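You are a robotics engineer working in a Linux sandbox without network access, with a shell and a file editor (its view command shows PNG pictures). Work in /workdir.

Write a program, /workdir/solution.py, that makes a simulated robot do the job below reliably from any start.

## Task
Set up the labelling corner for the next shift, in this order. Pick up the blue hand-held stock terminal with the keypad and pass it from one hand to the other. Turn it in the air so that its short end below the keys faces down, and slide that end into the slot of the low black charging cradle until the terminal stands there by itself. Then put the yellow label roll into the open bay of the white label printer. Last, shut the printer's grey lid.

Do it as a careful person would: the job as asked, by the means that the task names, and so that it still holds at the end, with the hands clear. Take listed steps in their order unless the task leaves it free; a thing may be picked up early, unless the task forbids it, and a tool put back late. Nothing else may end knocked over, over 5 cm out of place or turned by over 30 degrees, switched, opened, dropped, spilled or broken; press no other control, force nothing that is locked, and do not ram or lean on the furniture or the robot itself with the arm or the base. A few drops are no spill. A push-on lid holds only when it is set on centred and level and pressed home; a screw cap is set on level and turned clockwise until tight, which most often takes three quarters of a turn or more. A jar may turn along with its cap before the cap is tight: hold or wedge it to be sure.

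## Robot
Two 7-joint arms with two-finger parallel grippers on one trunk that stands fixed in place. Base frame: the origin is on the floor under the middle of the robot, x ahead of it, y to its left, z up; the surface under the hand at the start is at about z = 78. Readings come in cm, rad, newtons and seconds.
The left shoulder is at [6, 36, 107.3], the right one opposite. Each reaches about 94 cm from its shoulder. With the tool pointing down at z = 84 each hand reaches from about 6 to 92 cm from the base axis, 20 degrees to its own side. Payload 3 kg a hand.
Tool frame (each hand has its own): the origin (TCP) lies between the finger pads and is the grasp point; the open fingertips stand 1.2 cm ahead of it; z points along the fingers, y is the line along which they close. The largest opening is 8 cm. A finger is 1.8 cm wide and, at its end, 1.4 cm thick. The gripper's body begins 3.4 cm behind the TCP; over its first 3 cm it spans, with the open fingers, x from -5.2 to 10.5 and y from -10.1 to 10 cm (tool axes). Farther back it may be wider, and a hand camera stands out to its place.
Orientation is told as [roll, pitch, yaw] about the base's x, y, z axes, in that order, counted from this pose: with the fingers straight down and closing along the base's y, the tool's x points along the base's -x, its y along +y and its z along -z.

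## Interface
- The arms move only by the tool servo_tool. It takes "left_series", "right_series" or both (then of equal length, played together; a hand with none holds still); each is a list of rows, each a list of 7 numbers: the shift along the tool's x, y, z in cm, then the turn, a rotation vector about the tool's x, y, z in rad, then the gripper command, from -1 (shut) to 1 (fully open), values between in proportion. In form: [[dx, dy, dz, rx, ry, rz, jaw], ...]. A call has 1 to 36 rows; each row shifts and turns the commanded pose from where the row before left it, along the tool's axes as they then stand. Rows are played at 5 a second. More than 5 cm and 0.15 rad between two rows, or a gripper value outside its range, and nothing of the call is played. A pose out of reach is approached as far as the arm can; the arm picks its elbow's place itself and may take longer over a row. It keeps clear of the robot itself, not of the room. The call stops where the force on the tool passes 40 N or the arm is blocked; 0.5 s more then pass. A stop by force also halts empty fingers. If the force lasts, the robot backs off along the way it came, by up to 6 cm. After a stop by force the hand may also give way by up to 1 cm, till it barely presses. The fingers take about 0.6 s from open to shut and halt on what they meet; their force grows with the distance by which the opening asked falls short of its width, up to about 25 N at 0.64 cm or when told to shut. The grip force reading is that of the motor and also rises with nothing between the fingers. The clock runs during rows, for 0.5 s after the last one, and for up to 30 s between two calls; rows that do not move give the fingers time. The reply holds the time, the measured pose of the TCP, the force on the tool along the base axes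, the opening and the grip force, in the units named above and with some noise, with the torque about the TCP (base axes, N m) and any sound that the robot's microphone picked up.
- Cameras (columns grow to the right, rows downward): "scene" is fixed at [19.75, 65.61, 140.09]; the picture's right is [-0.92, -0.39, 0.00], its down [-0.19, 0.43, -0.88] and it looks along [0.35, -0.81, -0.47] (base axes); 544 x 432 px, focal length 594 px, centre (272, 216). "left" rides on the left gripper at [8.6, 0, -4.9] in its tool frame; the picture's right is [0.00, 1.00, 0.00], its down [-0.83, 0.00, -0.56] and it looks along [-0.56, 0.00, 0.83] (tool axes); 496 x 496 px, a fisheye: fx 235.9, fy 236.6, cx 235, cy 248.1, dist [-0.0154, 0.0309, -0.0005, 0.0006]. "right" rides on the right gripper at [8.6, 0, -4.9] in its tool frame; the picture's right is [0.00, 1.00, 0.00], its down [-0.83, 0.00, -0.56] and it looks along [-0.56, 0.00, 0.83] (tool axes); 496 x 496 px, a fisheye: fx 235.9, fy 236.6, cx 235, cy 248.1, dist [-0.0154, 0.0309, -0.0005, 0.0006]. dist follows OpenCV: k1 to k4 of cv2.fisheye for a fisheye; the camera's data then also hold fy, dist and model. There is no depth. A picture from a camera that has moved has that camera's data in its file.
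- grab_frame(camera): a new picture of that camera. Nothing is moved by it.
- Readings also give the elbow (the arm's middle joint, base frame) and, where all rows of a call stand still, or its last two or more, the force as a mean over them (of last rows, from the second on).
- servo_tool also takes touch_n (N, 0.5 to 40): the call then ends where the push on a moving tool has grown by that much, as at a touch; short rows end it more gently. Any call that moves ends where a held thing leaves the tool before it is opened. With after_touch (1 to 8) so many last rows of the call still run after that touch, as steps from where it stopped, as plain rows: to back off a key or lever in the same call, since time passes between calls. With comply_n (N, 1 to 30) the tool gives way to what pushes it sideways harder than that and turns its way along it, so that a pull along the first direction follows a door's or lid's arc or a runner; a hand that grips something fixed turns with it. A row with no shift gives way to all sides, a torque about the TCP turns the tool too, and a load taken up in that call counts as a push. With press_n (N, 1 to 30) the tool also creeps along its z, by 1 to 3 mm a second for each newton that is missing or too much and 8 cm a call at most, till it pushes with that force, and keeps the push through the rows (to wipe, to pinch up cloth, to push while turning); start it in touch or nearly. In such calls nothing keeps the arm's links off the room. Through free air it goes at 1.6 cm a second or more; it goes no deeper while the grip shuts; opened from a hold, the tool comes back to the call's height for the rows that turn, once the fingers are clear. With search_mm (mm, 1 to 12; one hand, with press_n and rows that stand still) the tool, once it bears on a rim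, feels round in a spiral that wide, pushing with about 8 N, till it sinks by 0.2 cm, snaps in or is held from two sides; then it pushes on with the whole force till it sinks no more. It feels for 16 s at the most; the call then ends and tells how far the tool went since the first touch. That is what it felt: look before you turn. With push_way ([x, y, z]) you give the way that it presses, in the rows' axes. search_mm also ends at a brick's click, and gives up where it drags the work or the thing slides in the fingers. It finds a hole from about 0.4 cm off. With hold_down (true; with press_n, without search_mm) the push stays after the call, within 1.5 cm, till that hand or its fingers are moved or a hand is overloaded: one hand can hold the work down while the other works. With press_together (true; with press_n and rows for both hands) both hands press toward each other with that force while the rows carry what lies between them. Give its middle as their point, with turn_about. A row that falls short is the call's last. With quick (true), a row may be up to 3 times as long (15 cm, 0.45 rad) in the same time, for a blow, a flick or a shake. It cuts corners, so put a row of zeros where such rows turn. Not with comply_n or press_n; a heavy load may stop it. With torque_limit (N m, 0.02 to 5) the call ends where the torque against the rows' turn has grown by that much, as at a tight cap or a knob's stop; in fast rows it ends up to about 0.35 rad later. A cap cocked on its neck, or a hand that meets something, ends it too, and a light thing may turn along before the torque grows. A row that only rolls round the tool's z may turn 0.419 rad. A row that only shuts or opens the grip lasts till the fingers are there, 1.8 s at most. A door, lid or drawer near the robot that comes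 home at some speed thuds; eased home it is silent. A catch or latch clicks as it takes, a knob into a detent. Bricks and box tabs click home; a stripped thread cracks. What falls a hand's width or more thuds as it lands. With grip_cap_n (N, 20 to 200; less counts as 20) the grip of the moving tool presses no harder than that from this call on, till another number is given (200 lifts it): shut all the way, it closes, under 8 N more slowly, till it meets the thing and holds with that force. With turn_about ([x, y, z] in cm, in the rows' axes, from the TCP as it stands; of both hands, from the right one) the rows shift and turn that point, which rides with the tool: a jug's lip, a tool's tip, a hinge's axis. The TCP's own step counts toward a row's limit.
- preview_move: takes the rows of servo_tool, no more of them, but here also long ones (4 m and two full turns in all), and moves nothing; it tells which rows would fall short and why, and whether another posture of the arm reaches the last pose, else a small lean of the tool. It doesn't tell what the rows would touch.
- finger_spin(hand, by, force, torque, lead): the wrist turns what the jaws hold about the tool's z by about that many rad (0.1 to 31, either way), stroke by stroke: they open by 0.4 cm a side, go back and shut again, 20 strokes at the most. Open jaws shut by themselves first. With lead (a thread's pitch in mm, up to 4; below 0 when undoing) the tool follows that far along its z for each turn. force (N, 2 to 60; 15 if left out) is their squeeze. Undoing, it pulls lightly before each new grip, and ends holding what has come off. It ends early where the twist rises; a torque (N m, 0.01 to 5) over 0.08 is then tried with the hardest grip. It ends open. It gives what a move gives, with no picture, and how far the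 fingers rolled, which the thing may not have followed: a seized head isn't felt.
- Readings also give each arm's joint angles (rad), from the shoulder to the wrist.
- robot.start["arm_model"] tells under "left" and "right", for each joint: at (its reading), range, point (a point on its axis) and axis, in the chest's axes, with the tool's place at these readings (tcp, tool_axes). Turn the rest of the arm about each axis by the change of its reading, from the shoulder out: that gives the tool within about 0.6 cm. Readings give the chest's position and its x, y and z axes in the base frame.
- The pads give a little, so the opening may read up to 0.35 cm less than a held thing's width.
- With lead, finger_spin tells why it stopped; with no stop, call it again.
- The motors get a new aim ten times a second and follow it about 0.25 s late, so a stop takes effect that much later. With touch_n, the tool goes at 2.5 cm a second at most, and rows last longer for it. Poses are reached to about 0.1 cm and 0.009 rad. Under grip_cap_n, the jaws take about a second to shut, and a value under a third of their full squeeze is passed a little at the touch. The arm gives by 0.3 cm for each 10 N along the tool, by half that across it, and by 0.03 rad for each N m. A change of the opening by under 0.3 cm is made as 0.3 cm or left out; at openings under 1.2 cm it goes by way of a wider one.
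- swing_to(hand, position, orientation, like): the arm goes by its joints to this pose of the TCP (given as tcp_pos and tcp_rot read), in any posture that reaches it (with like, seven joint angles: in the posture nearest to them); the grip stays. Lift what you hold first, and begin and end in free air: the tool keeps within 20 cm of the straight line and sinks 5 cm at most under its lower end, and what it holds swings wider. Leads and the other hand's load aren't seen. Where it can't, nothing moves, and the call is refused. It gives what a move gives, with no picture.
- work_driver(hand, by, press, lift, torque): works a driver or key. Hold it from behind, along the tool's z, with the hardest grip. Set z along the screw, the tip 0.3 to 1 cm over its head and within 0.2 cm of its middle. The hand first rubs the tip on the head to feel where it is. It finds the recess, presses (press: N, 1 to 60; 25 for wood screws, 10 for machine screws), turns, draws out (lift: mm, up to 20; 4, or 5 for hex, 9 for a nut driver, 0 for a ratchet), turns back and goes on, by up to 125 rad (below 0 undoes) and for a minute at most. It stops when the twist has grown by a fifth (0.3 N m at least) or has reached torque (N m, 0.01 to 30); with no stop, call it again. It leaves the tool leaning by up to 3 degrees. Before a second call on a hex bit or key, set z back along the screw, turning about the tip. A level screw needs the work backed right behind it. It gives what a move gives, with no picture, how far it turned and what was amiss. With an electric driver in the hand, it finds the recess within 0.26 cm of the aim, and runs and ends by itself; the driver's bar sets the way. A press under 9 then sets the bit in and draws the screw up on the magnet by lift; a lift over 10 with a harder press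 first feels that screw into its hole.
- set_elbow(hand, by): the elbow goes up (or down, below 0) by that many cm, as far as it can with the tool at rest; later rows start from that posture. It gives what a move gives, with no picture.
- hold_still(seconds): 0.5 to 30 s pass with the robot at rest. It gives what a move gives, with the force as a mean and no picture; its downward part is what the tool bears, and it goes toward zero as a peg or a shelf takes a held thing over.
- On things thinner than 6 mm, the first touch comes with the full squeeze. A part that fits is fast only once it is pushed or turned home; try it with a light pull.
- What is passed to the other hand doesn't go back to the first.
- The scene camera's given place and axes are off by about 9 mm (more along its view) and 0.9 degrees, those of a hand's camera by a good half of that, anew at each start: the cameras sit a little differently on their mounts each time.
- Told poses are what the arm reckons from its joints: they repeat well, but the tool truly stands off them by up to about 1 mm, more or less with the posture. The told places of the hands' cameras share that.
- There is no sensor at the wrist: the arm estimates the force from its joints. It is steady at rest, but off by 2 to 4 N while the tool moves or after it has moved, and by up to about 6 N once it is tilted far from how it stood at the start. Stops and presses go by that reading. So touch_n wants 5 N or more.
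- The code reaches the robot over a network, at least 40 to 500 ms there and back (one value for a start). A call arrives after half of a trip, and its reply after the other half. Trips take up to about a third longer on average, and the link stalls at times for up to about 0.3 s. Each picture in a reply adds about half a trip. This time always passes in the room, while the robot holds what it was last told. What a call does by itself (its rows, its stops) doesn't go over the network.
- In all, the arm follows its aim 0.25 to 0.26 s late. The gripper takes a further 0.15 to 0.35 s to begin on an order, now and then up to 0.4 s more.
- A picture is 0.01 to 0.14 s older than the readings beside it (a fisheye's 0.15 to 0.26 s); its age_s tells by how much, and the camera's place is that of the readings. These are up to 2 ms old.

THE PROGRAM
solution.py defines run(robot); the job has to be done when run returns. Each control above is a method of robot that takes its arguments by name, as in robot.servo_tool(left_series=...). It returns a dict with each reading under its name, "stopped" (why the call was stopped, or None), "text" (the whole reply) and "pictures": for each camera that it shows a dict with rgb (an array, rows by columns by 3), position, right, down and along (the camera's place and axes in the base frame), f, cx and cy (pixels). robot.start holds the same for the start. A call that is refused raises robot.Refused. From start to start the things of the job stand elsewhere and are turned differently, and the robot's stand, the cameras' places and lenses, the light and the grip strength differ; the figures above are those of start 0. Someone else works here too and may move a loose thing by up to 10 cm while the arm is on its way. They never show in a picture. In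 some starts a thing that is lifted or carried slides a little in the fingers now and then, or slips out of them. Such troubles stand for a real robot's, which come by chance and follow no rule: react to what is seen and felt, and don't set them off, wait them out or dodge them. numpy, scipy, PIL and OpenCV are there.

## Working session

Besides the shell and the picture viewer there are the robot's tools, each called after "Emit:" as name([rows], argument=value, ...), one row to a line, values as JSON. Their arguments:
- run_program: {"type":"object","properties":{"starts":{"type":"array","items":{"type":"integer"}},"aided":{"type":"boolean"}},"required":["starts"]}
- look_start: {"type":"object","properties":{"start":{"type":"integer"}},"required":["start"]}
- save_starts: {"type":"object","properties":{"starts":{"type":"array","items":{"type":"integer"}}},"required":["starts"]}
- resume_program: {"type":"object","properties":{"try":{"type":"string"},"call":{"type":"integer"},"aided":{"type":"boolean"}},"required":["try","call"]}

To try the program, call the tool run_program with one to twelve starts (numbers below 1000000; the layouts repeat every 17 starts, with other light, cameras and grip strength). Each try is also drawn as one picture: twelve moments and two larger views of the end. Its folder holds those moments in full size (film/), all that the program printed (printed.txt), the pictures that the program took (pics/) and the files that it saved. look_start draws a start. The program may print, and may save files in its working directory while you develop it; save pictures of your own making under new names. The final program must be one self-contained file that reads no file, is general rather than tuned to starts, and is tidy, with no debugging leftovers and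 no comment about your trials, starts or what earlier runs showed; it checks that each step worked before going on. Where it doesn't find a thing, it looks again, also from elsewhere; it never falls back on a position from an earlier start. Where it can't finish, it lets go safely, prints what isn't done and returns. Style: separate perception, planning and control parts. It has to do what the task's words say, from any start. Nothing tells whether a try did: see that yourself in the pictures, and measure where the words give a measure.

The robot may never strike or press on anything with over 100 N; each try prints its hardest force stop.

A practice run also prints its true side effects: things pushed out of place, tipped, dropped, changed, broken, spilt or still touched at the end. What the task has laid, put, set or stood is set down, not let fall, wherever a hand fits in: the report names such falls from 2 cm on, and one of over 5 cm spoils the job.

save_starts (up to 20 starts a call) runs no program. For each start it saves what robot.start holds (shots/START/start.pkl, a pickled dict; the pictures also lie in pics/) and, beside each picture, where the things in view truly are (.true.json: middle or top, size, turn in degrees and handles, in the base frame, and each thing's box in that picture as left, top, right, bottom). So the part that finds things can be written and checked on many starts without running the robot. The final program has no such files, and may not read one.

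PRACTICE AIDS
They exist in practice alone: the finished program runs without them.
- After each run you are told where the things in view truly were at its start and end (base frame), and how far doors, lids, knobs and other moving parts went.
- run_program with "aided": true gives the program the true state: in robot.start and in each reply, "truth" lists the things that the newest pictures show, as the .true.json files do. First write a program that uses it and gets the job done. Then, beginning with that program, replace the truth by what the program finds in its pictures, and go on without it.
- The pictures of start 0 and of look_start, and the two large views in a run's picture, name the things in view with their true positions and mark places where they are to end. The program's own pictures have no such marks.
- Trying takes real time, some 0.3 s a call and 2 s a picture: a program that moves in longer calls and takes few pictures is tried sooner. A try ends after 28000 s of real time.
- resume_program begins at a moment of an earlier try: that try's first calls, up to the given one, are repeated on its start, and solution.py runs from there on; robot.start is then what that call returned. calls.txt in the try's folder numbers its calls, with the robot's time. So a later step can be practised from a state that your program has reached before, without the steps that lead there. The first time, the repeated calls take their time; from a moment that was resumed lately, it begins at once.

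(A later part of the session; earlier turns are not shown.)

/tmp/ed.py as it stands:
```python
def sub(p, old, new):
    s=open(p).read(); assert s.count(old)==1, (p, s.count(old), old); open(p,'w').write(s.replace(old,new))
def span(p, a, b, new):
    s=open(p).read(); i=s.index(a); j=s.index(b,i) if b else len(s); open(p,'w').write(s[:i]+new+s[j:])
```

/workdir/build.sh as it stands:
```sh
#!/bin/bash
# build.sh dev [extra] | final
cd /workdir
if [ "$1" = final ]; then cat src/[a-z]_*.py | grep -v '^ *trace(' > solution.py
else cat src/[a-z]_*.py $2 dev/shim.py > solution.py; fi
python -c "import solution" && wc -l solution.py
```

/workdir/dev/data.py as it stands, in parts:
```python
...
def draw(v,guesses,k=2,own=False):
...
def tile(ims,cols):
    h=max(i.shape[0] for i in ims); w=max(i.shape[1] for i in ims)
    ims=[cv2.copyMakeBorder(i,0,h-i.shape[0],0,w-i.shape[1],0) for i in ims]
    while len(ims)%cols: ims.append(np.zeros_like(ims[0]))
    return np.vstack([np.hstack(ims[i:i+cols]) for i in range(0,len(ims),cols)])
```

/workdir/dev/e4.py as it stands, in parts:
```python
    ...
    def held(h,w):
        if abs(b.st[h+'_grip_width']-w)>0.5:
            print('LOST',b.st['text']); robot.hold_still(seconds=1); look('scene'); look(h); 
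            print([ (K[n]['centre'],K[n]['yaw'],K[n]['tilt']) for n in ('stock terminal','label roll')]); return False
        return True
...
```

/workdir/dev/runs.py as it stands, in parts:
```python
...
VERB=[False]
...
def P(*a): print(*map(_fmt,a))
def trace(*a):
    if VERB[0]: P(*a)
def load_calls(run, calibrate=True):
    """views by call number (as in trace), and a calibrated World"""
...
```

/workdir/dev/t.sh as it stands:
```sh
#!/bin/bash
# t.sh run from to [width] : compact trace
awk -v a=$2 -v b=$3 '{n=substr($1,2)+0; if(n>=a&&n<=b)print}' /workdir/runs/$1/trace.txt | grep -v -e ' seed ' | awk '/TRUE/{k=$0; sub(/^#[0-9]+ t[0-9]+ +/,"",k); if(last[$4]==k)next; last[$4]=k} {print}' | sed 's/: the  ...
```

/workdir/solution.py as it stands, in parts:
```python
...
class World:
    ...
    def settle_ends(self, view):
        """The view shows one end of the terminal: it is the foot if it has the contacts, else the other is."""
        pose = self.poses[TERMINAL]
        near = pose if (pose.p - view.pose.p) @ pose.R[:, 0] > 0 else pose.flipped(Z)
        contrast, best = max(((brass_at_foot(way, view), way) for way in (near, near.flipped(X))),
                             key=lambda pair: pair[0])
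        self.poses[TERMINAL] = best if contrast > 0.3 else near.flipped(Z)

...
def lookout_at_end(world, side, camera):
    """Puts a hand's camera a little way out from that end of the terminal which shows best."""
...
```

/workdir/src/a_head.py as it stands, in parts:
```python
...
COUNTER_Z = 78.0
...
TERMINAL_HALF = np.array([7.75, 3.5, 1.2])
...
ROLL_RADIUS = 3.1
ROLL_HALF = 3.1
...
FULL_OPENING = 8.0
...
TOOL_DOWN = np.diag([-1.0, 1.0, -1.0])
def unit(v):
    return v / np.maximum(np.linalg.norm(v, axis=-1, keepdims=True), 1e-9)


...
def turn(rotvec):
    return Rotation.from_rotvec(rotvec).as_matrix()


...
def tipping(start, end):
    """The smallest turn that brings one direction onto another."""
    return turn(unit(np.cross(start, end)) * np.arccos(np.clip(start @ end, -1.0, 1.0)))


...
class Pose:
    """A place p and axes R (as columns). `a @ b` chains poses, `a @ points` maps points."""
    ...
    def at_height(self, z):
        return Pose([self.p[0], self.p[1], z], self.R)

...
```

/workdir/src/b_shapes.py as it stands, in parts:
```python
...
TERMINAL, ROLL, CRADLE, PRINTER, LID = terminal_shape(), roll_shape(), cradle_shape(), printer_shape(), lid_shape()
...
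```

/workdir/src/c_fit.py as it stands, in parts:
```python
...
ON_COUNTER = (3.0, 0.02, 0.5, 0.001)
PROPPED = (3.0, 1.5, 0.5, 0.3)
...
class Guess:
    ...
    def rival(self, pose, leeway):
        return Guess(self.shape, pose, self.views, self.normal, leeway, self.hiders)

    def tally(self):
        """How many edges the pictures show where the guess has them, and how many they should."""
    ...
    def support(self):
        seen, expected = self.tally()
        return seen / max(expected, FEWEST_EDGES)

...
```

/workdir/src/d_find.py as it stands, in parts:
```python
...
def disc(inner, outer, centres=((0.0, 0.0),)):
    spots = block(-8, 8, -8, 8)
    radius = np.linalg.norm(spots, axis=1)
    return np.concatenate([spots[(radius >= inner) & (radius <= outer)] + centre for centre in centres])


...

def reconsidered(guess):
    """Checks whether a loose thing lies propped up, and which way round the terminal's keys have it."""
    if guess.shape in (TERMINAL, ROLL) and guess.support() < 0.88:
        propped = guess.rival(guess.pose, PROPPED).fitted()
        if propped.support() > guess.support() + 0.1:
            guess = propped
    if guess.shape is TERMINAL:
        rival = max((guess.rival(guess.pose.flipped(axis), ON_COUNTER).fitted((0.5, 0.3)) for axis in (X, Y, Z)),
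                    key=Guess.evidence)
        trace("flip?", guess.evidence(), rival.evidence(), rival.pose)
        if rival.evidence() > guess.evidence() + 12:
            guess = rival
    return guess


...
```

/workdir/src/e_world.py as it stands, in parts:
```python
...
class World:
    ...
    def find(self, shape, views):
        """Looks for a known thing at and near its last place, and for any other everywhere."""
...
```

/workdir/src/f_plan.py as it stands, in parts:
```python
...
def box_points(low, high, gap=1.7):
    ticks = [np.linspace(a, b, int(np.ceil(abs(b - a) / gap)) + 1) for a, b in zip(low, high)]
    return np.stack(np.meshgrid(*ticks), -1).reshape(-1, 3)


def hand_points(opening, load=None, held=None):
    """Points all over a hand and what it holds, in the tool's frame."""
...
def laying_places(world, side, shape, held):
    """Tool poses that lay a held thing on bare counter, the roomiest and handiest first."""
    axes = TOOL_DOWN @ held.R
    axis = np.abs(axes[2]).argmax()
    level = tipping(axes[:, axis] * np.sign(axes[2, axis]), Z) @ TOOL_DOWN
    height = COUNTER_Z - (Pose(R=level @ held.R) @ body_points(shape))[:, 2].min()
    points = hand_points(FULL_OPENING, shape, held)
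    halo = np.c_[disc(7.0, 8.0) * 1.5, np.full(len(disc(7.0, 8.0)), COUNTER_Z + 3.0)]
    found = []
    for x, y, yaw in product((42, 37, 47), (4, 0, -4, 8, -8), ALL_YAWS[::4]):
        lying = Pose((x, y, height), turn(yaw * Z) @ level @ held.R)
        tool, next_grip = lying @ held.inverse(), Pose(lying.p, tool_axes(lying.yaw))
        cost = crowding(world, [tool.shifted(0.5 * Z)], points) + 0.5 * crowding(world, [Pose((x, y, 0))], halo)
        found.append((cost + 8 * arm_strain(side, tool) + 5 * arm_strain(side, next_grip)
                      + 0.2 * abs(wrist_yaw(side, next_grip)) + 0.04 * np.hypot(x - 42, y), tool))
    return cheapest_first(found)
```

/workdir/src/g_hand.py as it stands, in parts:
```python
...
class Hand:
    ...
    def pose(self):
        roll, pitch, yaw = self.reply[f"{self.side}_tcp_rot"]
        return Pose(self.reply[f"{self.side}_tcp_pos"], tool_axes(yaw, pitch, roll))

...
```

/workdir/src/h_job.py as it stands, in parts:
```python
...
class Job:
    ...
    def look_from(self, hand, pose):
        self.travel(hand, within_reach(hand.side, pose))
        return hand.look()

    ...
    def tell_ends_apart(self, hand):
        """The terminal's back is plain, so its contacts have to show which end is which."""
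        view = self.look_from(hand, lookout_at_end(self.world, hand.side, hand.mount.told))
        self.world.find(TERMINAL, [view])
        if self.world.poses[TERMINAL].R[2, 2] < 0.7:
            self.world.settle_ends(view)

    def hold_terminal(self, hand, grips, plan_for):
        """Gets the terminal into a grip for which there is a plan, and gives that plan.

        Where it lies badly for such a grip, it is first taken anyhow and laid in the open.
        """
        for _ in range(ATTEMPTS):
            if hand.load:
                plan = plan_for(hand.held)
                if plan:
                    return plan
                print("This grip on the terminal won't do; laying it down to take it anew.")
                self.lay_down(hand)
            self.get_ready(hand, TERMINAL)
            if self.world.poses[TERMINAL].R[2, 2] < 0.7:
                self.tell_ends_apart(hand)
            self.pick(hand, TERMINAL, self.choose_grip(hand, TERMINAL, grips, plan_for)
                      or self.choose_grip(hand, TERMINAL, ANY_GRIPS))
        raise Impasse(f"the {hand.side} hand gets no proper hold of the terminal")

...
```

```bash
cd /workdir; cat > /tmp/e5.py <<'EOF'
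exec(open('/tmp/ed.py').read())
p='src/d_find.py'
span(p,'def reconsidered(guess):','    if guess.shape is TERMINAL:','''def flattened(shape, pose):
    """The nearest pose in which a loose thing lies flat on the counter."""
    if shape is ROLL and abs(pose.R[2, 2]) < 0.7:
        up, height = unit(Z - pose.R[2, 2] * pose.R[:, 2]), ROLL_RADIUS
    else:
        axis = np.abs(pose.R[2]).argmax()
        up, height = pose.R[:, axis] * np.sign(pose.R[2, axis]), TERMINAL_HALF[axis] if shape is TERMINAL else ROLL_HALF
    return Pose(pose.p, tipping(up, Z) @ pose.R).at_height(COUNTER_Z + height)


def reconsidered(guess):
    """Checks whether a loose thing lies flat or propped up, and which way round the terminal's keys have it."""
    if guess.shape not in (TERMINAL, ROLL):
        return guess
    fitted, guess = guess, guess.rival(flattened(guess.shape, guess.pose), ON_COUNTER).fitted((0.8, 0.5, 0.3, 0.3))
    if guess.support() < 0.85:
        propped = guess.rival(fitted.pose, PROPPED).fitted()
        trace("propped?", guess.support(), propped.support(), propped.pose)
        if propped.support() > guess.support() + 0.12:
            guess = propped
''')
p='src/f_plan.py'
span(p,'''    axes = TOOL_DOWN @ held.R
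    axis''','''    points = hand_points(FULL_OPENING, shape, held)
    halo''','''    flat = flattened(shape, Pose(R=TOOL_DOWN @ held.R))
''')
sub(p,'''    halo = np.c_[disc(7.0, 8.0) * 1.5, np.full(len(disc(7.0, 8.0)), COUNTER_Z + 3.0)]
''','''    surroundings = box_points((-10.0, -10.0, COUNTER_Z + 3.0), (10.0, 10.0, COUNTER_Z + 3.0))
''')
sub(p,'lying = Pose((x, y, height), turn(yaw * Z) @ level @ held.R)','lying = Pose((x, y, 0.0), turn(yaw * Z)) @ flat')
sub(p,'[Pose((x, y, 0))], halo)','[Pose((x, y, 0))], surroundings)')
EOF
python /tmp/e5.py; ./build.sh dev; cat > /tmp/t3.py <<'EOF'
exec(open('/workdir/dev/runs.py').read())
V,w=load_calls('011_start16')
ims=[]
VERB[0]=True
for n in (78,81):
    v=V[n]; w.poses.pop(TERMINAL,None); w.find(TERMINAL,[v]); P('=>',w.poses[TERMINAL])
    if n==78: p0=w.poses[TERMINAL]
    g=w.guess(TERMINAL,p0,[v]).fitted(); P('flat',g.pose,g.support(),g.tally())
    ims.append(draw(v,[g],1))
cv2.imwrite('/tmp/a.png',tile(ims,2))
EOF
python /tmp/t3.py | grep -v flip | cut -c1-120
```

```text
1804 solution.py
seed terminal 1.00 1.00 <51.04 16.75 79.20|-0.0 -0.0 178.6>
seed terminal 1.00 1.00 <51.04 16.75 79.20|-0.0 -0.0 178.6>
seed terminal 1.00 1.00 <51.04 16.75 79.20|-0.0 -0.0 178.6>
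seed terminal 1.00 1.00 <51.04 16.75 79.20|-0.0 -0.0 178.6>
seed terminal 1.00 1.00 <51.04 16.75 79.20|-0.0 -0.0 178.6>
seed terminal 1.00 1.00 <51.04 16.75 79.20|-0.0 -0.0 178.6>
propped? 0.26 0.25 <46.58 21.19 79.82|0.8 5.4 87.1>
seed terminal 0.70 0.41 <46.93 21.11 79.20|0.0 -0.0 -91.6>
propped? 0.21 0.28 <47.09 21.16 79.56|10.4 5.4 88.3>
seed terminal 0.69 0.37 <47.58 21.08 79.20|-0.0 0.0 -91.6>
propped? 0.22 0.24 <54.09 21.08 80.09|-4.2 1.2 89.9>
seed terminal 0.69 0.37 <54.97 20.96 79.20|0.0 -0.0 -87.8>
propped? 0.42 0.49 <49.25 18.30 80.96|84.6 1.6 -1.5>
seed terminal 0.61 0.42 <49.08 18.47 81.50|90.0 0.0 -1.8>
=> <51.04 16.75 79.20|-0.0 -0.0 178.6>
flat <51.04 16.75 79.19|-0.0 -0.0 178.6> 1.00 (68.00 68)
propped? 0.30 0.32 <55.37 16.62 79.32|-5.9 1.7 178.9>
seed terminal 0.80 0.55 <54.46 16.62 79.20|0.0 0.0 -0.9>
propped? 0.62 0.63 <50.52 16.71 79.03|-1.5 4.3 178.8>
seed terminal 0.80 1.00 <50.40 16.69 79.20|0.0 -0.0 -1.0>
propped? 0.29 0.33 <55.83 16.56 79.35|-13.2 0.4 178.7>
seed terminal 0.80 0.60 <55.26 16.61 79.20|0.0 -0.0 -1.1>
propped? 0.18 0.28 <55.74 20.39 78.94|-2.7 31.1 87.9>
seed terminal 0.61 0.24 <56.14 20.85 79.20|0.0 -0.0 -108.2>
propped? 0.14 0.18 <57.74 16.05 82.97|91.2 11.1 -134.7>
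seed terminal 0.19 0.21 <56.95 16.37 81.50|-90.0 0.0 -131.8>
propped? 0.19 0.18 <57.33 17.40 81.64|88.6 4.8 44.4>
seed terminal 0.19 0.19 <57.43 17.28 81.50|90.0 -0.0 36.5>
propped? 0.19 0.18 <57.33 17.40 81.64|-88.6 -4.8 -135.6>
seed terminal 0.19 0.19 <57.43 17.28 81.50|-90.0 0.0 -143.5>
propped? 0.18 0.21 <57.98 15.95 84.41|-97.6 3.0 35.0>
seed terminal 0.19 0.18 <56.03 15.29 81.50|-90.0 -0.0 -140.8>
propped? 0.19 0.23 <57.06 17.48 83.02|98.6 1.2 -32.2>
seed terminal 0.17 0.17 <56.28 17.54 81.50|-90.0 0.0 -38.2>
propped? 0.19 0.12 <60.48 13.76 82.69|88.1 6.1 -41.8>
seed terminal 0.17 0.24 <57.53 15.58 81.50|90.0 0.0 142.6>
=> <50.40 16.69 79.20|0.0 -0.0 -1.0>
flat <50.40 16.69 79.20|-0.0 -0.0 179.0> 1.00 (33.00 33)
```

View /tmp/a.png

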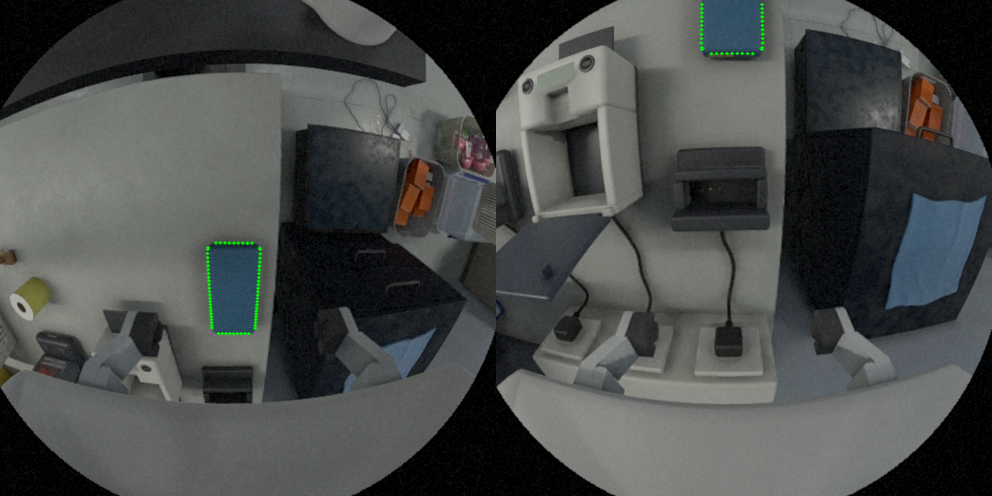

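```bash
cd /workdir; cat > /tmp/e6.py <<'EOF'
exec(open('/tmp/ed.py').read())
p='src/h_job.py'
span(p,'''        view = self.look_from(hand, lookout_at_end''','''    def hold_terminal''','''        self.world.settle_ends(self.look_from(hand, lookout_at_end(self.world, hand.side, hand.mount.told)))

''')
EOF
python /tmp/e6.py; ./build.sh dev; python -m pyflakes solution.py 2>&1 | head
```

```text
1801 solution.py
python3.13: No module named pyflakes
```

Emit:
run_program(starts=[7,16,13], aided=true)

```text
start 7: the program ran to its end; ended at 5860 s after 15981 calls; force stops 0; side effects: none; picture: runs/012_start7/film.png
truly, at the start (base frame, cm): stock terminal middle [49.8, 3.0, 79.2], turned -90.0 degrees; charging cradle well top [80.0, 15.0, 79.8], turned -90.0 degrees; label roll middle [44.6, -10.3, 81.1], turned -57.0 degrees; printer roll bay top [74.7, -1.0, 79.4], turned -90.0 degrees; printer lid middle [81.3, -1.0, 92.9], turned to 100.0 degrees (shut 0.0, open 100.0); price checker middle [76.0, -25.0, 88.0], turned -90.0 degrees; print key middle [65.2, -5.0, 87.0], slid to -0.0 (shut 0.0, open 0.2); price checker clear key middle [72.2, -27.8, 81.2], slid to -0.0 (shut 0.0, open 0.2); printer power key middle [65.2, 3.0, 87.0], slid to -0.0 (shut 0.0, open 0.2); price checker power key middle [72.2, -22.2, 81.2], slid to -0.0 (shut 0.0, open 0.2); rubber stamp middle [50.0, -30.0, 81.9], turned -90.0 degrees; kids wash bottle middle [65.2, -53.9, 90.8], turned -87.0 degrees; dome cap middle [62.0, -49.3, 86.1], turned 88.0 degrees; dome cap middle [72.7, -53.5, 91.1], turned -87.0 degrees; kids wash bottle middle [69.5, -49.5, 86.1], turned 88.0 degrees; charging cradle middle [80.0, 15.0, 81.8], turned -90.0 degrees
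truly, at the end (base frame, cm): stock terminal middle [42.0, 8.1, 79.2], turned -90.0 degrees; charging cradle well top [80.0, 15.0, 79.8], turned -90.0 degrees; label roll middle [44.6, -10.3, 81.1], turned -57.0 degrees; printer lid middle [81.3, -1.0, 92.9], turned to 100.0 degrees (shut 0.0, open 100.0); rubber stamp middle [50.0, -30.0, 81.9], turned -90.0 degrees; dome cap middle [62.0, -49.3, 86.1], turned 88.0 degrees; kids wash bottle middle [65.2, -53.9, 90.8], turned -87.0 degrees; terminal one key middle [42.8, 9.9, 80.4], slid to -0.0 (shut 0.0, open 0.2); terminal four key middle [41.3, 9.9, 80.4], slid to -0.0 (shut 0.0, open 0.2); print key middle [65.2, -5.0, 87.0], slid to -0.0 (shut 0.0, open 0.2); terminal seven key middle [39.8, 9.9, 80.4], slid to -0.0 (shut 0.0, open 0.2); terminal clear key middle [38.3, 9.9, 80.4], slid to -0.0 (shut 0.0, open 0.2); terminal two key middle [42.8, 8.1, 80.4], slid to -0.0 (shut 0.0, open 0.2); terminal five key middle [41.3, 8.1, 80.4], slid to -0.0 (shut 0.0, open 0.2); terminal eight key middle [39.8, 8.1, 80.4], slid to -0.0 (shut 0.0, open 0.2); terminal zero key middle [38.3, 8.1, 80.4], slid to -0.0 (shut 0.0, open 0.2)
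truly, parts that move: printer lid turns from 0 (shut) to 100 (open) degrees: 100 at the start, 100 to 100 on the way, 100 at the end; print key slides from 0 (shut) to 2 (open) mm: -0 at the start, -0 to -0 on the way, -0 at the end; price checker clear key slides from 0 (shut) to 2 (open) mm: -0 at the start, -0 to -0 on the way, -0 at the end; printer power key slides from 0 (shut) to 2 (open) mm: -0 at the start, -0 to -0 on the way, -0 at the end; price checker power key slides from 0 (shut) to 2 (open) mm: -0 at the start, -0 to -0 on the way, -0 at the end; terminal one key slides from 0 (shut) to 2 (open) mm: -0 at the start, -0 to -0 on the way, -0 at the end; terminal four key slides from 0 (shut) to 2 (open) mm: -0 at the start, -0 to -0 on the way, -0 at the end; terminal seven key slides from 0 (shut) to 2 (open) mm: -0 at the start, -0 to -0 on the way, -0 at the end
the terminal slipped out of the right hand; trying again.
This grip on the terminal won't do; laying it down to take it anew.
This grip on the terminal won't do; laying it down to take it anew.
This grip on the terminal won't do; laying it down to take it anew.
This grip on the terminal won't do; laying it down to take it anew.
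Setback: the terminal slipped out of the right hand; trying again.
This grip on the terminal won't do; laying it down to take it anew.
This grip on the terminal won't do; laying it down to take it anew.
This grip on the terminal won't do; laying it down to take it anew.
This grip on the terminal won't do; laying it down to take it anew.
Setback: the terminal slipped out of the right hand; trying again.
This grip on the terminal won't do; laying it down to take it anew.
Setback: the terminal slipped out of the right hand; trying again.
Setback: the terminal slipped out of the right hand; trying again.
This grip on the terminal won't do; laying it down to take it anew.
This grip on the terminal won't do; laying it down to take it anew.
This grip on the terminal won't do; laying it down to take it anew.
This grip on the terminal won't do; laying it down to take it anew.
This grip on the terminal won't do; laying it down to take it anew.
Setback: the terminal slipped out of the right hand; trying again.
This grip on the terminal won't do; laying it down to take it anew.
This grip on the terminal won't do; laying it down to take it anew.
This grip on the terminal won't do; laying it down to take it anew.
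This grip on the terminal won't do; laying it down to take it anew.
This grip on the terminal won't do; laying it down to take it anew.
This grip on the terminal won't do; laying it down to take it anew.
This grip on the terminal won't do; laying it down to take it anew.
Setback: the terminal slipped out of the right hand; trying again.
This grip on the terminal won't do; laying it down to take it anew.
This grip on the terminal won't do; laying it down to take it anew.
This grip on the terminal won't do; laying it down to take it anew.
This grip on the terminal won't do; laying it down to take it anew.
This grip on the terminal won't do; laying it down to take it anew.
This grip on the terminal won't do; laying it down to take it anew.
This grip on the terminal won't do; laying it down to take it anew.
Stopped because the right hand gets no proper hold of the terminal. Not done: docking the terminal, loading the roll, shutting the lid.

start 16: the program ran to its end; ended at 651 s after 402 calls; force stops 0; side effects: none; picture: runs/012_start16/film.png
truly, at the start (base frame, cm): stock terminal middle [44.7, 3.0, 79.2], turned -90.0 degrees; charging cradle well top [75.0, 15.0, 79.8], turned -90.0 degrees; label roll middle [52.9, -23.3, 81.1], turned -72.0 degrees; printer roll bay top [69.8, -1.0, 79.4], turned -90.0 degrees; printer lid middle [76.3, -1.0, 92.9], turned to 100.0 degrees (shut 0.0, open 100.0); printer power key middle [60.2, 3.0, 87.0], slid to -0.0 (shut 0.0, open 0.2); terminal one key middle [45.6, 4.8, 80.4], slid to -0.0 (shut 0.0, open 0.2); terminal four key middle [44.1, 4.8, 80.4], slid to -0.0 (shut 0.0, open 0.2); terminal seven key middle [42.6, 4.8, 80.4], slid to -0.0 (shut 0.0, open 0.2); print key middle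 [60.2, -5.0, 87.0], slid to -0.0 (shut 0.0, open 0.2); terminal two key middle [45.6, 3.0, 80.4], slid to -0.0 (shut 0.0, open 0.2); terminal clear key middle [41.1, 4.8, 80.4], slid to -0.0 (shut 0.0, open 0.2); terminal five key middle [44.1, 3.0, 80.4], slid to -0.0 (shut 0.0, open 0.2); terminal eight key middle [42.6, 3.0, 80.4], slid to -0.0 (shut 0.0, open 0.2); terminal three key middle [45.6, 1.2, 80.4], slid to -0.0 (shut 0.0, open 0.2); price checker middle [71.0, -25.0, 88.0], turned -90.0 degrees
truly, at the end (base frame, cm): stock terminal middle [74.9, 14.9, 87.5], turned -90.0 degrees; charging cradle well top [75.0, 15.0, 79.8], turned -90.0 degrees; label roll middle [69.5, -1.0, 82.5], turned -64.0 degrees; printer lid middle [69.7, -1.0, 87.4], turned to -0.0 degrees (shut 0.0, open 100.0); rubber stamp middle [45.0, -30.0, 81.9], turned -90.0 degrees; dome cap middle [57.0, -49.3, 86.1], turned 88.0 degrees; kids wash bottle middle [60.2, -53.9, 90.8], turned -87.0 degrees; print key middle [60.2, -5.0, 87.0], slid to -0.0 (shut 0.0, open 0.2); price checker middle [71.0, -25.0, 88.0], turned -90.0 degrees; price checker clear key middle [67.2, -27.8, 81.2], slid to -0.0 (shut 0.0, open 0.2); price checker power key middle [67.2, -22.2, 81.2], slid to -0.0 (shut 0.0, open 0.2); kids wash bottle middle [64.5, -49.5, 86.1], turned 88.0 degrees; dome cap middle [67.7, -53.5, 91.1], turned -87.0 degrees; kids wash bottle middle [61.7, -51.1, 81.2], turned -100.0 degrees; terminal one key middle [73.7, 16.7, 88.4], slid to -0.0 (shut 0.0, open 0.2); terminal two key middle [73.7, 14.9, 88.4], slid to -0.0 (shut 0.0, open 0.2)
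truly, parts that move: printer lid turns from 0 (shut) to 100 (open) degrees: 100 at the start, -0 to 100 on the way, -0 at the end; printer power key slides from 0 (shut) to 2 (open) mm: -0 at the start, -0 to -0 on the way, -0 at the end; terminal one key slides from 0 (shut) to 2 (open) mm: -0 at the start, -0 to -0 on the way, -0 at the end; terminal four key slides from 0 (shut) to 2 (open) mm: -0 at the start, -0 to -0 on the way, -0 at the end; terminal seven key slides from 0 (shut) to 2 (open) mm: -0 at the start, -0 to -0 on the way, -0 at the end; print key slides from 0 (shut) to 2 (open) mm: -0 at the start, -0 to -0 on the way, -0 at the end; terminal two key slides from 0 (shut) to 2 (open) mm: -0 at the start, -0 to -0 on the way, -0 at the end; terminal clear key slides from 0 (shut) to 2 (open) mm: -0 at the start, -0 to -0 on the way, -0 at the end
This grip on the terminal won't do; laying it down to take it anew.
Setback: the terminal slipped out of the left hand; trying again.
Setback: the terminal slipped out of the left hand; trying again.
This grip on the terminal won't do; laying it down to take it anew.
Setback: the terminal slipped out of the left hand; trying again.
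Setback: the terminal slipped out of the left hand; trying again.
Setback: the terminal slipped out of the left hand; trying again.
This grip on the terminal won't do; laying it down to take it anew.
Setback: the terminal slipped out of the left hand; trying again.
Done: the terminal stands in its cradle, the roll is in the printer and the lid is shut.

start 13: the program ran to its end; ended at 371 s after 308 calls; force stops 0; side effects: none; picture: runs/012_start13/film.png
truly, at the start (base frame, cm): stock terminal middle [49.8, 8.0, 79.2], turned -90.0 degrees; charging cradle well top [80.0, 20.0, 79.8], turned -90.0 degrees; label roll middle [63.0, -26.3, 81.1], turned 20.0 degrees; printer roll bay top [74.8, 4.0, 79.4], turned -90.0 degrees; printer lid middle [81.3, 4.0, 92.9], turned to 100.0 degrees (shut 0.0, open 100.0); price checker middle [76.0, -20.0, 88.0], turned -90.0 degrees; price checker power key middle [72.2, -17.2, 81.2], slid to -0.0 (shut 0.0, open 0.2); price checker clear key middle [72.2, -22.8, 81.2], slid to -0.0 (shut 0.0, open 0.2); print key middle [65.2, 0.0, 87.0], slid to -0.0 (shut 0.0, open 0.2); rubber stamp middle [50.0, -25.0, 81.9], turned -90.0 degrees; dome cap middle [62.0, -44.3, 86.1], turned 88.0 degrees; printer power key middle [65.2, 8.0, 87.0], slid to -0.0 (shut 0.0, open 0.2); dome cap middle [72.7, -48.5, 91.1], turned -87.0 degrees; kids wash bottle middle [69.5, -44.5, 86.1], turned 88.0 degrees; kids wash bottle middle [65.2, -48.9, 90.8], turned -87.0 degrees; label printer middle [69.5, 4.0, 82.9], turned -90.0 degrees
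truly, at the end (base frame, cm): stock terminal middle [80.0, 19.9, 87.6], turned -90.0 degrees; charging cradle well top [80.0, 20.0, 79.8], turned -90.0 degrees; printer lid middle [74.7, 4.0, 87.4], turned to -0.0 degrees (shut 0.0, open 100.0); rubber stamp middle [50.0, -25.0, 81.9], turned -90.0 degrees; dome cap middle [62.0, -44.3, 86.1], turned 88.0 degrees; kids wash bottle middle [65.2, -48.9, 90.8], turned -87.0 degrees; kids wash bottle middle [66.7, -46.1, 81.2], turned -100.0 degrees; kids wash bottle middle [69.5, -44.5, 86.1], turned 88.0 degrees; dome cap middle [72.7, -48.5, 91.1], turned -87.0 degrees; printer power key middle [65.2, 8.0, 87.0], slid to -0.0 (shut 0.0, open 0.2); kids wash bottle middle [64.9, -59.7, 91.4], turned -100.0 degrees; kids wash bottle middle [67.6, -53.5, 86.3], turned -84.0 degrees; price checker clear key middle [72.2, -22.8, 81.2], slid to -0.0 (shut 0.0, open 0.2); print key middle [65.2, 0.0, 87.0], slid to -0.0 (shut 0.0, open 0.2); price checker middle [76.0, -20.0, 88.0], turned -90.0 degrees; price checker power key middle [72.2, -17.2, 81.2], slid to -0.0 (shut 0.0, open 0.2)
truly, parts that move: printer lid turns from 0 (shut) to 100 (open) degrees: 100 at the start, -0 to 100 on the way, -0 at the end; price checker power key slides from 0 (shut) to 2 (open) mm: -0 at the start, -0 to -0 on the way, -0 at the end; price checker clear key slides from 0 (shut) to 2 (open) mm: -0 at the start, -0 to -0 on the way, -0 at the end; print key slides from 0 (shut) to 2 (open) mm: -0 at the start, -0 to -0 on the way, -0 at the end; printer power key slides from 0 (shut) to 2 (open) mm: -0 at the start, -0 to -0 on the way, -0 at the end; terminal one key slides from 0 (shut) to 2 (open) mm: -0 at the start, -0 to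 -0 on the way, -0 at the end; terminal four key slides from 0 (shut) to 2 (open) mm: -0 at the start, -0 to -0 on the way, -0 at the end; terminal seven key slides from 0 (shut) to 2 (open) mm: -0 at the start, -0 to -0 on the way, -0 at the end
This grip on the terminal won't do; laying it down to take it anew.
Setback: the terminal slipped out of the right hand; trying again.
This grip on the terminal won't do; laying it down to take it anew.
This grip on the terminal won't do; laying it down to take it anew.
Setback: the terminal slipped out of the right hand; trying again.
Done: the terminal stands in its cradle, the roll is in the printer and the lid is shut.
```

```bash
cd /workdir; dev/t.sh 012_start7 23 75 230 | grep -v -e 'flip?' | head -60; grep -c . runs/012_start7/trace.txt; grep -n "slipped" runs/012_start*/trace.txt | cut -c1-90
```

```text
#23 t32 TRUE stock terminal [49.8, 3.0, 79.2] -90.00 90
#23 t32 TRUE label roll [44.6, -10.3, 81.1] -57.00 0
#23 t32 calibrated (printer 0.96 <74.73 -1.05 77.91|0.0 -0.1 -0.2>) (terminal 0.98 <49.64 3.00 79.20|0.0 0.0 180.0>)
#23 t32 follow printer 7 0.96 <74.73 -1.05 77.91|0.0 -0.1 -0.2>
#23 t32 follow terminal 7 0.93 <49.62 3.00 79.18|0 0 -0.1>
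#23 t32 propped? 0.21 0.25 <44.56 -5.59 81.37|0.9 84.6 -178.0>
#23 t32 propped? 0.23 0.24 <44.63 -6.44 81.18|179.7 80.0 -90.8>
#23 t32 calibrated (printer 0.96 <74.77 -1.08 77.92|0.0 -0.1 -0.2>) (terminal 0.93 <49.68 2.98 79.19|0 0 -0.1>) (cradle 0.74 <79.88 14.92 77.94|0 0 0.1>) (label roll 0.93 <44.56 -10.32 81.10|0 0.0 0>)
#23 t32 clutter [..]
#23 t32 clutter [..]
#24 t32 preview right <48.48 2.99 79.69|0 0 -0.1> ok
#25 t32 preview right <34.00 -9.30 93.95|0.0 -25.0 90.0> ok
#26 t32 preview left <34.00 -3.33 96.18|-65.0 0.0 0> ok
#27 t47 play right 5 <48.48 2.99 89.69|0 0 -0.1> err [-0.05 0.01 -0.03] w 7.99 F [ 0.5 -1.2 0.1] 
#29 t48 follow terminal 1 0.99 <49.76 2.97 79.19|0 0.0 -0.1>
#29 t48 follow label roll 1 0.97 <44.60 -10.41 81.10|0 0.0 0.0>
#30 t52 play right 10 <48.56 2.97 83.19|0 0.0 -0.1> {'touch_n': 8.0} err [ 0.03 -0.01 0.02] w 7.99 F [-0.1 -0.8 0.4] 
#32 t54 follow terminal 1 0.97 <49.79 2.99 79.21|0 0.0 -0.1>
#33 t57 play right 6 <48.59 2.99 79.71|0 0.0 -0.1> {'touch_n': 8.0} err [-0.06 0.01 -0.04] w 7.99 F [-0.4 -1.7 -0.2] 
#34 t58 play right 4 <48.53 3.00 79.67|-0.1 0.0 -0.4> err [0.01 0. 0.02] w 7.39 F [-0.4 -1.6 -0.3] 
#35 t60 TRUE stock terminal [49.7, 3.0, 79.2] -90.00 90
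#35 t60 play right 4 <48.54 3.00 79.69|-0.1 0.0 -0.3> err [-0.02 -0.01 0. ] w 7.01 F [-0.1 -1.8 -0.3] 
#36 t62 TRUE stock terminal [49.8, 3.0, 79.2] -90.00 90
#37 t62 in hand terminal 1 0.73 [ 0.01 0. 0.09 0. -0. 0. ]
#38 t64 TRUE stock terminal [49.8, 3.0, 83.7] -90.00 90
#38 t64 play right 3 <48.53 2.99 84.19|-0.1 0.0 -0.3> err [ 0.03 0.01 -0.01] w 7.01 F [-0.4 -1. -3. ] 
#39 t64 preview right <34.00 -9.27 93.86|0.0 -25.0 90.0> ok
#40 t64 preview left <34.00 -3.33 96.18|-65.0 0.0 0> left hand would fall short: row 3, 4, 5 (row 3: the arm would meet the other arm; short by 5.3 cm and 0.175 rad; no clear posture reaches the last pose from here)
#41 t64 preview right <34.00 -5.27 93.86|0.0 -25.0 90.0> ok
#42 t64 preview left <34.00 0.67 96.18|-65.0 0.0 0> left hand would fall short: row 4, 5 (row 4: the arm would meet the other arm; short by 4.5 cm and 0.0 rad; no clear posture reaches the last pose from here)
#43 t64 preview right <38.00 -9.27 93.86|0.0 -25.0 90.0> ok
#44 t64 preview left <38.00 -3.33 96.18|-65.0 0.0 0> left hand would fall short: row 3, 4, 5 (row 3: the arm would meet the other arm; short by 5.3 cm and 0.175 rad; no clear posture reaches the last pose from here)
#45 t64 preview right <34.00 -9.27 93.86|0.0 -25.0 90.0> ok
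#46 t64 preview left <34.00 -3.33 96.18|65.0 0.0 180.0> left hand would fall short: row 5, 6, 7 (row 5: the arm would meet the other arm; short by 7.3 cm and 0.716 rad; no clear posture reaches the last pose from here)
#47 t64 preview right <38.00 -5.27 93.86|0.0 -25.0 90.0> ok
#48 t64 preview left <38.00 0.67 96.18|-65.0 0.0 0> left hand would fall short: row 4, 5 (row 4: the arm would meet the other arm; short by 5.5 cm and 0.0 rad; no clear posture reaches the last pose from here)
#49 t64 preview right <34.00 -5.27 93.86|0.0 -25.0 90.0> ok
#50 t64 preview left <34.00 0.67 96.18|65.0 0.0 180.0> left hand would fall short: row 5, 6, 7 (row 5: the arm would meet the other arm; short by 2.5 cm and 0.279 rad; no clear posture reaches the last pose from here)
#51 t64 preview right <38.00 -9.27 93.86|0.0 -25.0 90.0> ok
#52 t64 preview left <38.00 -3.33 96.18|65.0 0.0 180.0> left hand would fall short: row 5, 6, 7 (row 5: the arm would meet the other arm; short by 5.3 cm and 0.541 rad; no clear posture reaches the last pose from here)
#53 t64 preview right <38.00 -1.27 93.86|0.0 -25.0 90.0> ok
#54 t64 preview left <38.00 4.67 96.18|-65.0 0.0 0> left hand would fall short: row 5 (row 5: the arm would meet the other arm; short by 6.0 cm and 0.0 rad; no clear posture reaches the last pose from here)
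#55 t64 preview right <38.00 -1.27 88.86|0.0 -25.0 90.0> ok
#56 t64 preview left <38.00 4.67 91.18|-65.0 0.0 0> left hand would fall short: row 5 (row 5: the arm would meet the other arm; short by 2.7 cm and 0.0 rad; no clear posture reaches the last pose from here; it does with the tool t
#57 t64 preview right <38.00 -5.27 93.86|0.0 -25.0 90.0> ok
#58 t64 preview left <38.00 0.67 96.18|65.0 0.0 180.0> left hand would fall short: row 6, 7 (row 6: the arm would meet the other arm; short by 5.5 cm and 0.0 rad; no clear posture reaches the last pose from here)
#59 t64 preview right <42.00 -9.27 93.86|0.0 -25.0 90.0> ok
#60 t64 preview left <42.00 -3.33 96.18|-65.0 0.0 0> left hand would fall short: row 3, 4, 5 (row 3: the arm would meet the other arm; short by 2.2 cm and 0.087 rad; no clear posture reaches the last pose from here)
#61 t64 preview right <46.00 -9.27 93.86|0.0 -25.0 90.0> ok
#62 t64 preview left <46.00 -3.33 96.18|-65.0 0.0 0> left hand would fall short: row 3, 4, 5 (row 3: the arm would meet the other arm; short by 6.8 cm and 0.244 rad; no clear posture reaches the last pose from here)
#62 t64 PRINT This grip on the terminal won't do; laying it down to take it anew.
#63 t64 preview right <40.79 8.00 79.61|0.0 0.0 0.0> ok
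#64 t74 TRUE stock terminal [42.0, 8.0, 82.1] -90.00 90
#64 t74 play right 5 <40.79 8.00 82.61|0.0 0.0 0> err [-0. -0.06 -0.01] w 7.01 F [ 0.9 -1. -2.7] 
#65 t78 TRUE stock terminal [42.1, 8.0, 79.2] -90.00 90
#65 t78 play right 16 <40.79 8.00 78.61|0 0.0 0> {'touch_n': 6.0} err [0.04 0.01 1.07] w 7.01 F [ 0.7 -1.2 -1.9] stopped in row 14 (right hand)
#66 t80 TRUE stock terminal [42.0, 8.0, 79.2] -90.00 90
#66 t80 play right 4 <40.83 8.01 79.68|-0.2 -0.1 0.1> err [-0.05 -0.04 0. ] w 7.99 F [ 0.9 -0.8 0.6] 
#67 t81 play right 5 <40.78 7.97 89.68|-0.2 0.0 0.1> err [-0.04 -0.05 0.06] w 7.99 F [-0.3 -1.3 -0.1] 
#67 t81 clutter [..]
48214
runs/012_start13/trace.txt:229:#64 t68 PRINT Setback: the terminal slipped out of the righ
runs/012_start13/trace.txt:618:#184 t176 PRINT Setback: the terminal slipped out of the ri
runs/012_start16/trace.txt:343:#108 t145 PRINT Setback: the terminal slipped out of the le
runs/012_start16/trace.txt:470:#141 t198 PRINT Setback: the terminal slipped out of the le
runs/012_start16/trace.txt:605:#177 t256 PRINT Setback: the terminal slipped out of the le
runs/012_start16/trace.txt:734:#211 t310 PRINT Setback: the terminal slipped out of the le
runs/012_start16/trace.txt:862:#244 t368 PRINT Setback: the terminal slipped out of the le
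runs/012_start16/trace.txt:1061:#300 t464 PRINT Setback: the terminal slipped out of the l
runs/012_start7/trace.txt:1772:#580 t255 PRINT Setback: the terminal slipped out of the ri
runs/012_start7/trace.txt:9892:#3275 t1214 PRINT Setback: the terminal slipped out of the 
runs/012_start7/trace.txt:16536:#5478 t2012 PRINT Setback: the terminal slipped out of the
runs/012_start7/trace.txt:16745:#5539 t2065 PRINT Setback: the terminal slipped out of the
runs/012_start7/trace.txt:16877:#5574 t2111 PRINT Setback: the terminal slipped out of the
runs/012_start7/trace.txt:25143:#8317 t3093 PRINT Setback: the terminal slipped out of the
runs/012_start7/trace.txt:36656:#12142 t4463 PRINT Setback: the terminal slipped out of th
```

```bash
cd /workdir; dev/t.sh 012_start16 95 310 170 | grep -v -e 'flip?' -e preview -e 'docked?' -e propped -e follow -e clutter -e 'label roll' | grep -B7 -A2 "slipped out" | grep -v -e '^--$' | cut -c1-160
```

```text
#104 t136 TRUE stock terminal [42.0, -4.1, 89.0] 0.00 65
#104 t136 play right 4 <41.98 -7.79 87.77|-0.2 -25.2 90.2> err [0. 0. 0.04] w 7.99 F [-0.7 2. 1.5] 
#105 t137 play right 4 <41.95 -11.15 95.07|-0.4 -24.9 90.4> err [-0.04 -0.03 0. ] w 7.99 F [1.1 1. 0.7] 
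#106 t140 TRUE stock terminal [41.9, -4.0, 89.0] 0.00 65
#106 t140 play right 10 <42.00 -28.00 112.00|0 0.0 20.0> err [ 0.11 -0.03 -0.04] w 7.99 F [-0.5 0.6 2.9] 
#108 t145 TRUE stock terminal [52.3, 2.9, 84.5] -134.00 50
#108 t145 play left 25 <52.93 15.06 95.07|0.0 0 -90.1> err [-2.94 -3.86 3.22] w 0.00 F [ 1.4 -1.1 -1.3] stopped in row 18 (left hand): the held thing left the t
#108 t145 PRINT Setback: the terminal slipped out of the left hand; trying again.
#109 t145 TRUE stock terminal [47.6, 0.8, 79.5] -170.00 91
#110 t147 TRUE stock terminal [47.5, 0.4, 79.2] -171.00 90
#133 t186 play left 10 <46.55 6.21 83.39|0 0.0 -81.3> {'touch_n': 8.0} err [ 0.01 -0.03 -0.04] w 7.99 F [-0.2 0.9 -2.3] 
#136 t190 play left 6 <46.56 6.16 79.90|0.0 0.0 -81.3> {'touch_n': 8.0} err [0.05 0.03 0.07] w 7.99 F [ 1.2 0.7 -0.8] 
#137 t192 play left 4 <46.61 6.19 79.97|0.0 -0.1 -81.0> err [ 0. 0.03 -0.04] w 7.39 F [ 0.2 1. -1. ] 
#138 t194 play left 4 <46.61 6.22 79.93|0.0 -0.1 -81.0> err [0. 0.01 0.01] w 6.98 F [ 0.9 1.2 -1. ] 
#140 t196 in hand terminal 1 0.84 [0. 0. 0.01 0. 0.01 0. ]
#141 t198 TRUE stock terminal [47.6, 0.1, 79.2] -171.00 90
#141 t198 play left 3 <46.61 6.23 84.43|0.0 0.0 -81.0> err [-0.05 -0.06 0. ] w 5.98 F [ 0.1 0.7 -1.5] stopped in row 3 (left hand): the held thing left the tool
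#141 t198 PRINT Setback: the terminal slipped out of the left hand; trying again.
#143 t200 swing right <41.98 -28.01 112.01|0.2 0.1 19.9> [-0.47 -0.71 0.56 2.5 0.38 1.3 -0.47]
#144 t201 play left 2 <46.55 6.17 88.43|0.1 0.0 -81.1> err [-0.02 -0.01 0.04] w 0.00 F [ 1. -0.1 -1.5] 
#172 t249 play left 4 <46.71 5.87 79.71|0.2 -0.4 -80.8> err [0. 0. 0.] w 7.01 F [ 1. 0.3 -1. ] 
#174 t251 in hand terminal 1 0.83 [-0.05 0. -0.02 0. 0.02 0. ]
#175 t253 TRUE stock terminal [47.6, 0.1, 83.7] -171.00 90
#175 t253 play left 3 <46.71 5.88 84.21|0.2 -0.4 -80.8> err [-0.08 0. -0.04] w 7.01 F [ 0.6 0. -3.5] 
#175 t253 PRINT This grip on the terminal won't do; laying it down to take it anew.
#177 t256 TRUE stock terminal [44.2, -0.8, 79.2] -138.00 90
#177 t256 play left 19 <31.04 0.00 82.59|0.0 -1.2 0.0> err [7.23 2.72 4.01] w 0.00 F [ 1.7 0.5 -0.2] stopped in row 11 (left hand): the held thing left the tool
#177 t256 PRINT Setback: the terminal slipped out of the left hand; trying again.
#179 t258 swing right <42.00 -28.01 112.02|0.2 0.1 19.9> [-0.46 -0.71 0.56 2.5 0.38 1.3 -0.47]
#180 t259 play left 2 <38.21 2.73 90.60|0.4 -0.8 -37.3> err [-0.05 -0.01 0. ] w 0.00 F [ 0.4 0.4 -1.5] 
#206 t303 play left 6 <44.30 -0.86 79.71|0.0 0.0 -48.2> {'touch_n': 8.0} err [ 0. 0.05 -0.01] w 7.99 F [-0.1 -0.4 -2.2] 
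#207 t304 play left 4 <44.30 -0.81 79.70|-0.1 0.4 -48.4> err [-0.01 0. 0.01] w 7.39 F [ 0. -0.4 -2.3] 
#208 t306 TRUE stock terminal [44.2, -0.7, 79.2] -138.00 90
#208 t306 play left 4 <44.29 -0.81 79.71|-0.1 0.3 -48.4> err [0. 0. 0.01] w 7.01 F [ 0.5 0.3 -0.3] 
#209 t308 TRUE stock terminal [44.2, -0.8, 79.2] -138.00 90
#210 t308 in hand terminal 1 0.96 [-0. 0. 0.07 0. 0. 0. ]
#211 t310 play left 3 <44.29 -0.81 84.22|-0.1 0.3 -48.4> err [-0.03 0.03 -0.08] w 6.00 F [ 1.2 0.7 -1.9] stopped in row 3 (left hand): the held thing left the t
#211 t310 PRINT Setback: the terminal slipped out of the left hand; trying again.
#213 t311 swing right <42.00 -28.01 112.02|0.2 0.0 19.9> [-0.46 -0.71 0.56 2.5 0.37 1.3 -0.47]
#214 t313 play left 2 <44.27 -0.78 88.14|-0.1 0.2 -48.4> err [-0.01 0.01 0. ] w 0.00 F [ 1.2 -0.2 -1.9] 
#239 t360 play left 6 <44.34 -0.85 79.70|0.0 0.0 -47.9> {'touch_n': 8.0} err [0. 0.01 0.03] w 7.99 F [ 0.3 -0.4 -0.6] 
#240 t362 play left 4 <44.34 -0.84 79.73|0.0 -0.2 -48.1> err [-0.01 0.01 0.01] w 7.39 F [ 0.3 -0.4 -0.6] 
#241 t364 TRUE stock terminal [44.3, -0.8, 79.2] -138.00 90
#241 t364 play left 4 <44.33 -0.83 79.74|0.0 -0.2 -48.1> err [0.01 0. 0. ] w 7.01 F [ 1.6 0.1 -1.4] 
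#243 t366 in hand terminal 1 0.95 [-0.02 0. 0.03 0. 0.01 0. ]
#244 t368 TRUE stock terminal [44.3, -0.4, 79.2] -138.00 90
#244 t368 play left 3 <44.33 -0.83 84.24|0.0 -0.2 -48.1> err [-0.01 -0.02 -0.05] w 6.00 F [ 2.1 0. -1. ] stopped in row 3 (left hand): the held thing left the t
#244 t368 PRINT Setback: the terminal slipped out of the left hand; trying again.
#246 t369 swing right <42.00 -28.01 112.02|0.2 0.1 19.9> [-0.46 -0.71 0.56 2.5 0.37 1.3 -0.47]
#247 t371 play left 2 <44.32 -0.84 88.19|-0.1 -0.1 -48.1> err [ 0.03 0.01 -0.04] w 0.00 F [ 1. 0.6 -1. ] 
#297 t458 TRUE stock terminal [36.8, 0.0, 79.2] -89.00 90
#297 t458 in hand terminal 1 1.00 [-0.03 0. 0.11 0. 0.01 0. ]
#298 t460 TRUE stock terminal [36.8, -0.1, 83.7] -90.00 90
#298 t460 play left 3 <41.61 0.04 84.17|0.0 19.5 0.5> err [ 0.01 -0.01 0.02] w 7.01 F [ 0. -0.3 -3.3] 
#299 t460 TRUE stock terminal [36.8, -0.1, 83.7] -89.00 90
#300 t464 TRUE stock terminal [40.3, 2.4, 79.2] -87.00 90
#300 t464 play left 16 <52.38 15.13 94.55|0 -70.8 -0.1> err [ -7.66 -10.79 -7.36] w 4.99 F [ 0.8 -0.8 -1.2] stopped in row 5 (left hand): the held thing left th
#300 t464 PRINT Setback: the terminal slipped out of the left hand; trying again.
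#302 t466 swing right <42.00 -28.01 112.02|0.2 0.0 19.9> [-0.46 -0.71 0.56 2.5 0.37 1.3 -0.47]
#303 t467 play left 2 <44.28 4.34 91.17|0.0 -6.3 0.5> err [-0.02 0.05 -0.01] w 0.00 F [ 1.7 -0.1 -2.3] 
```

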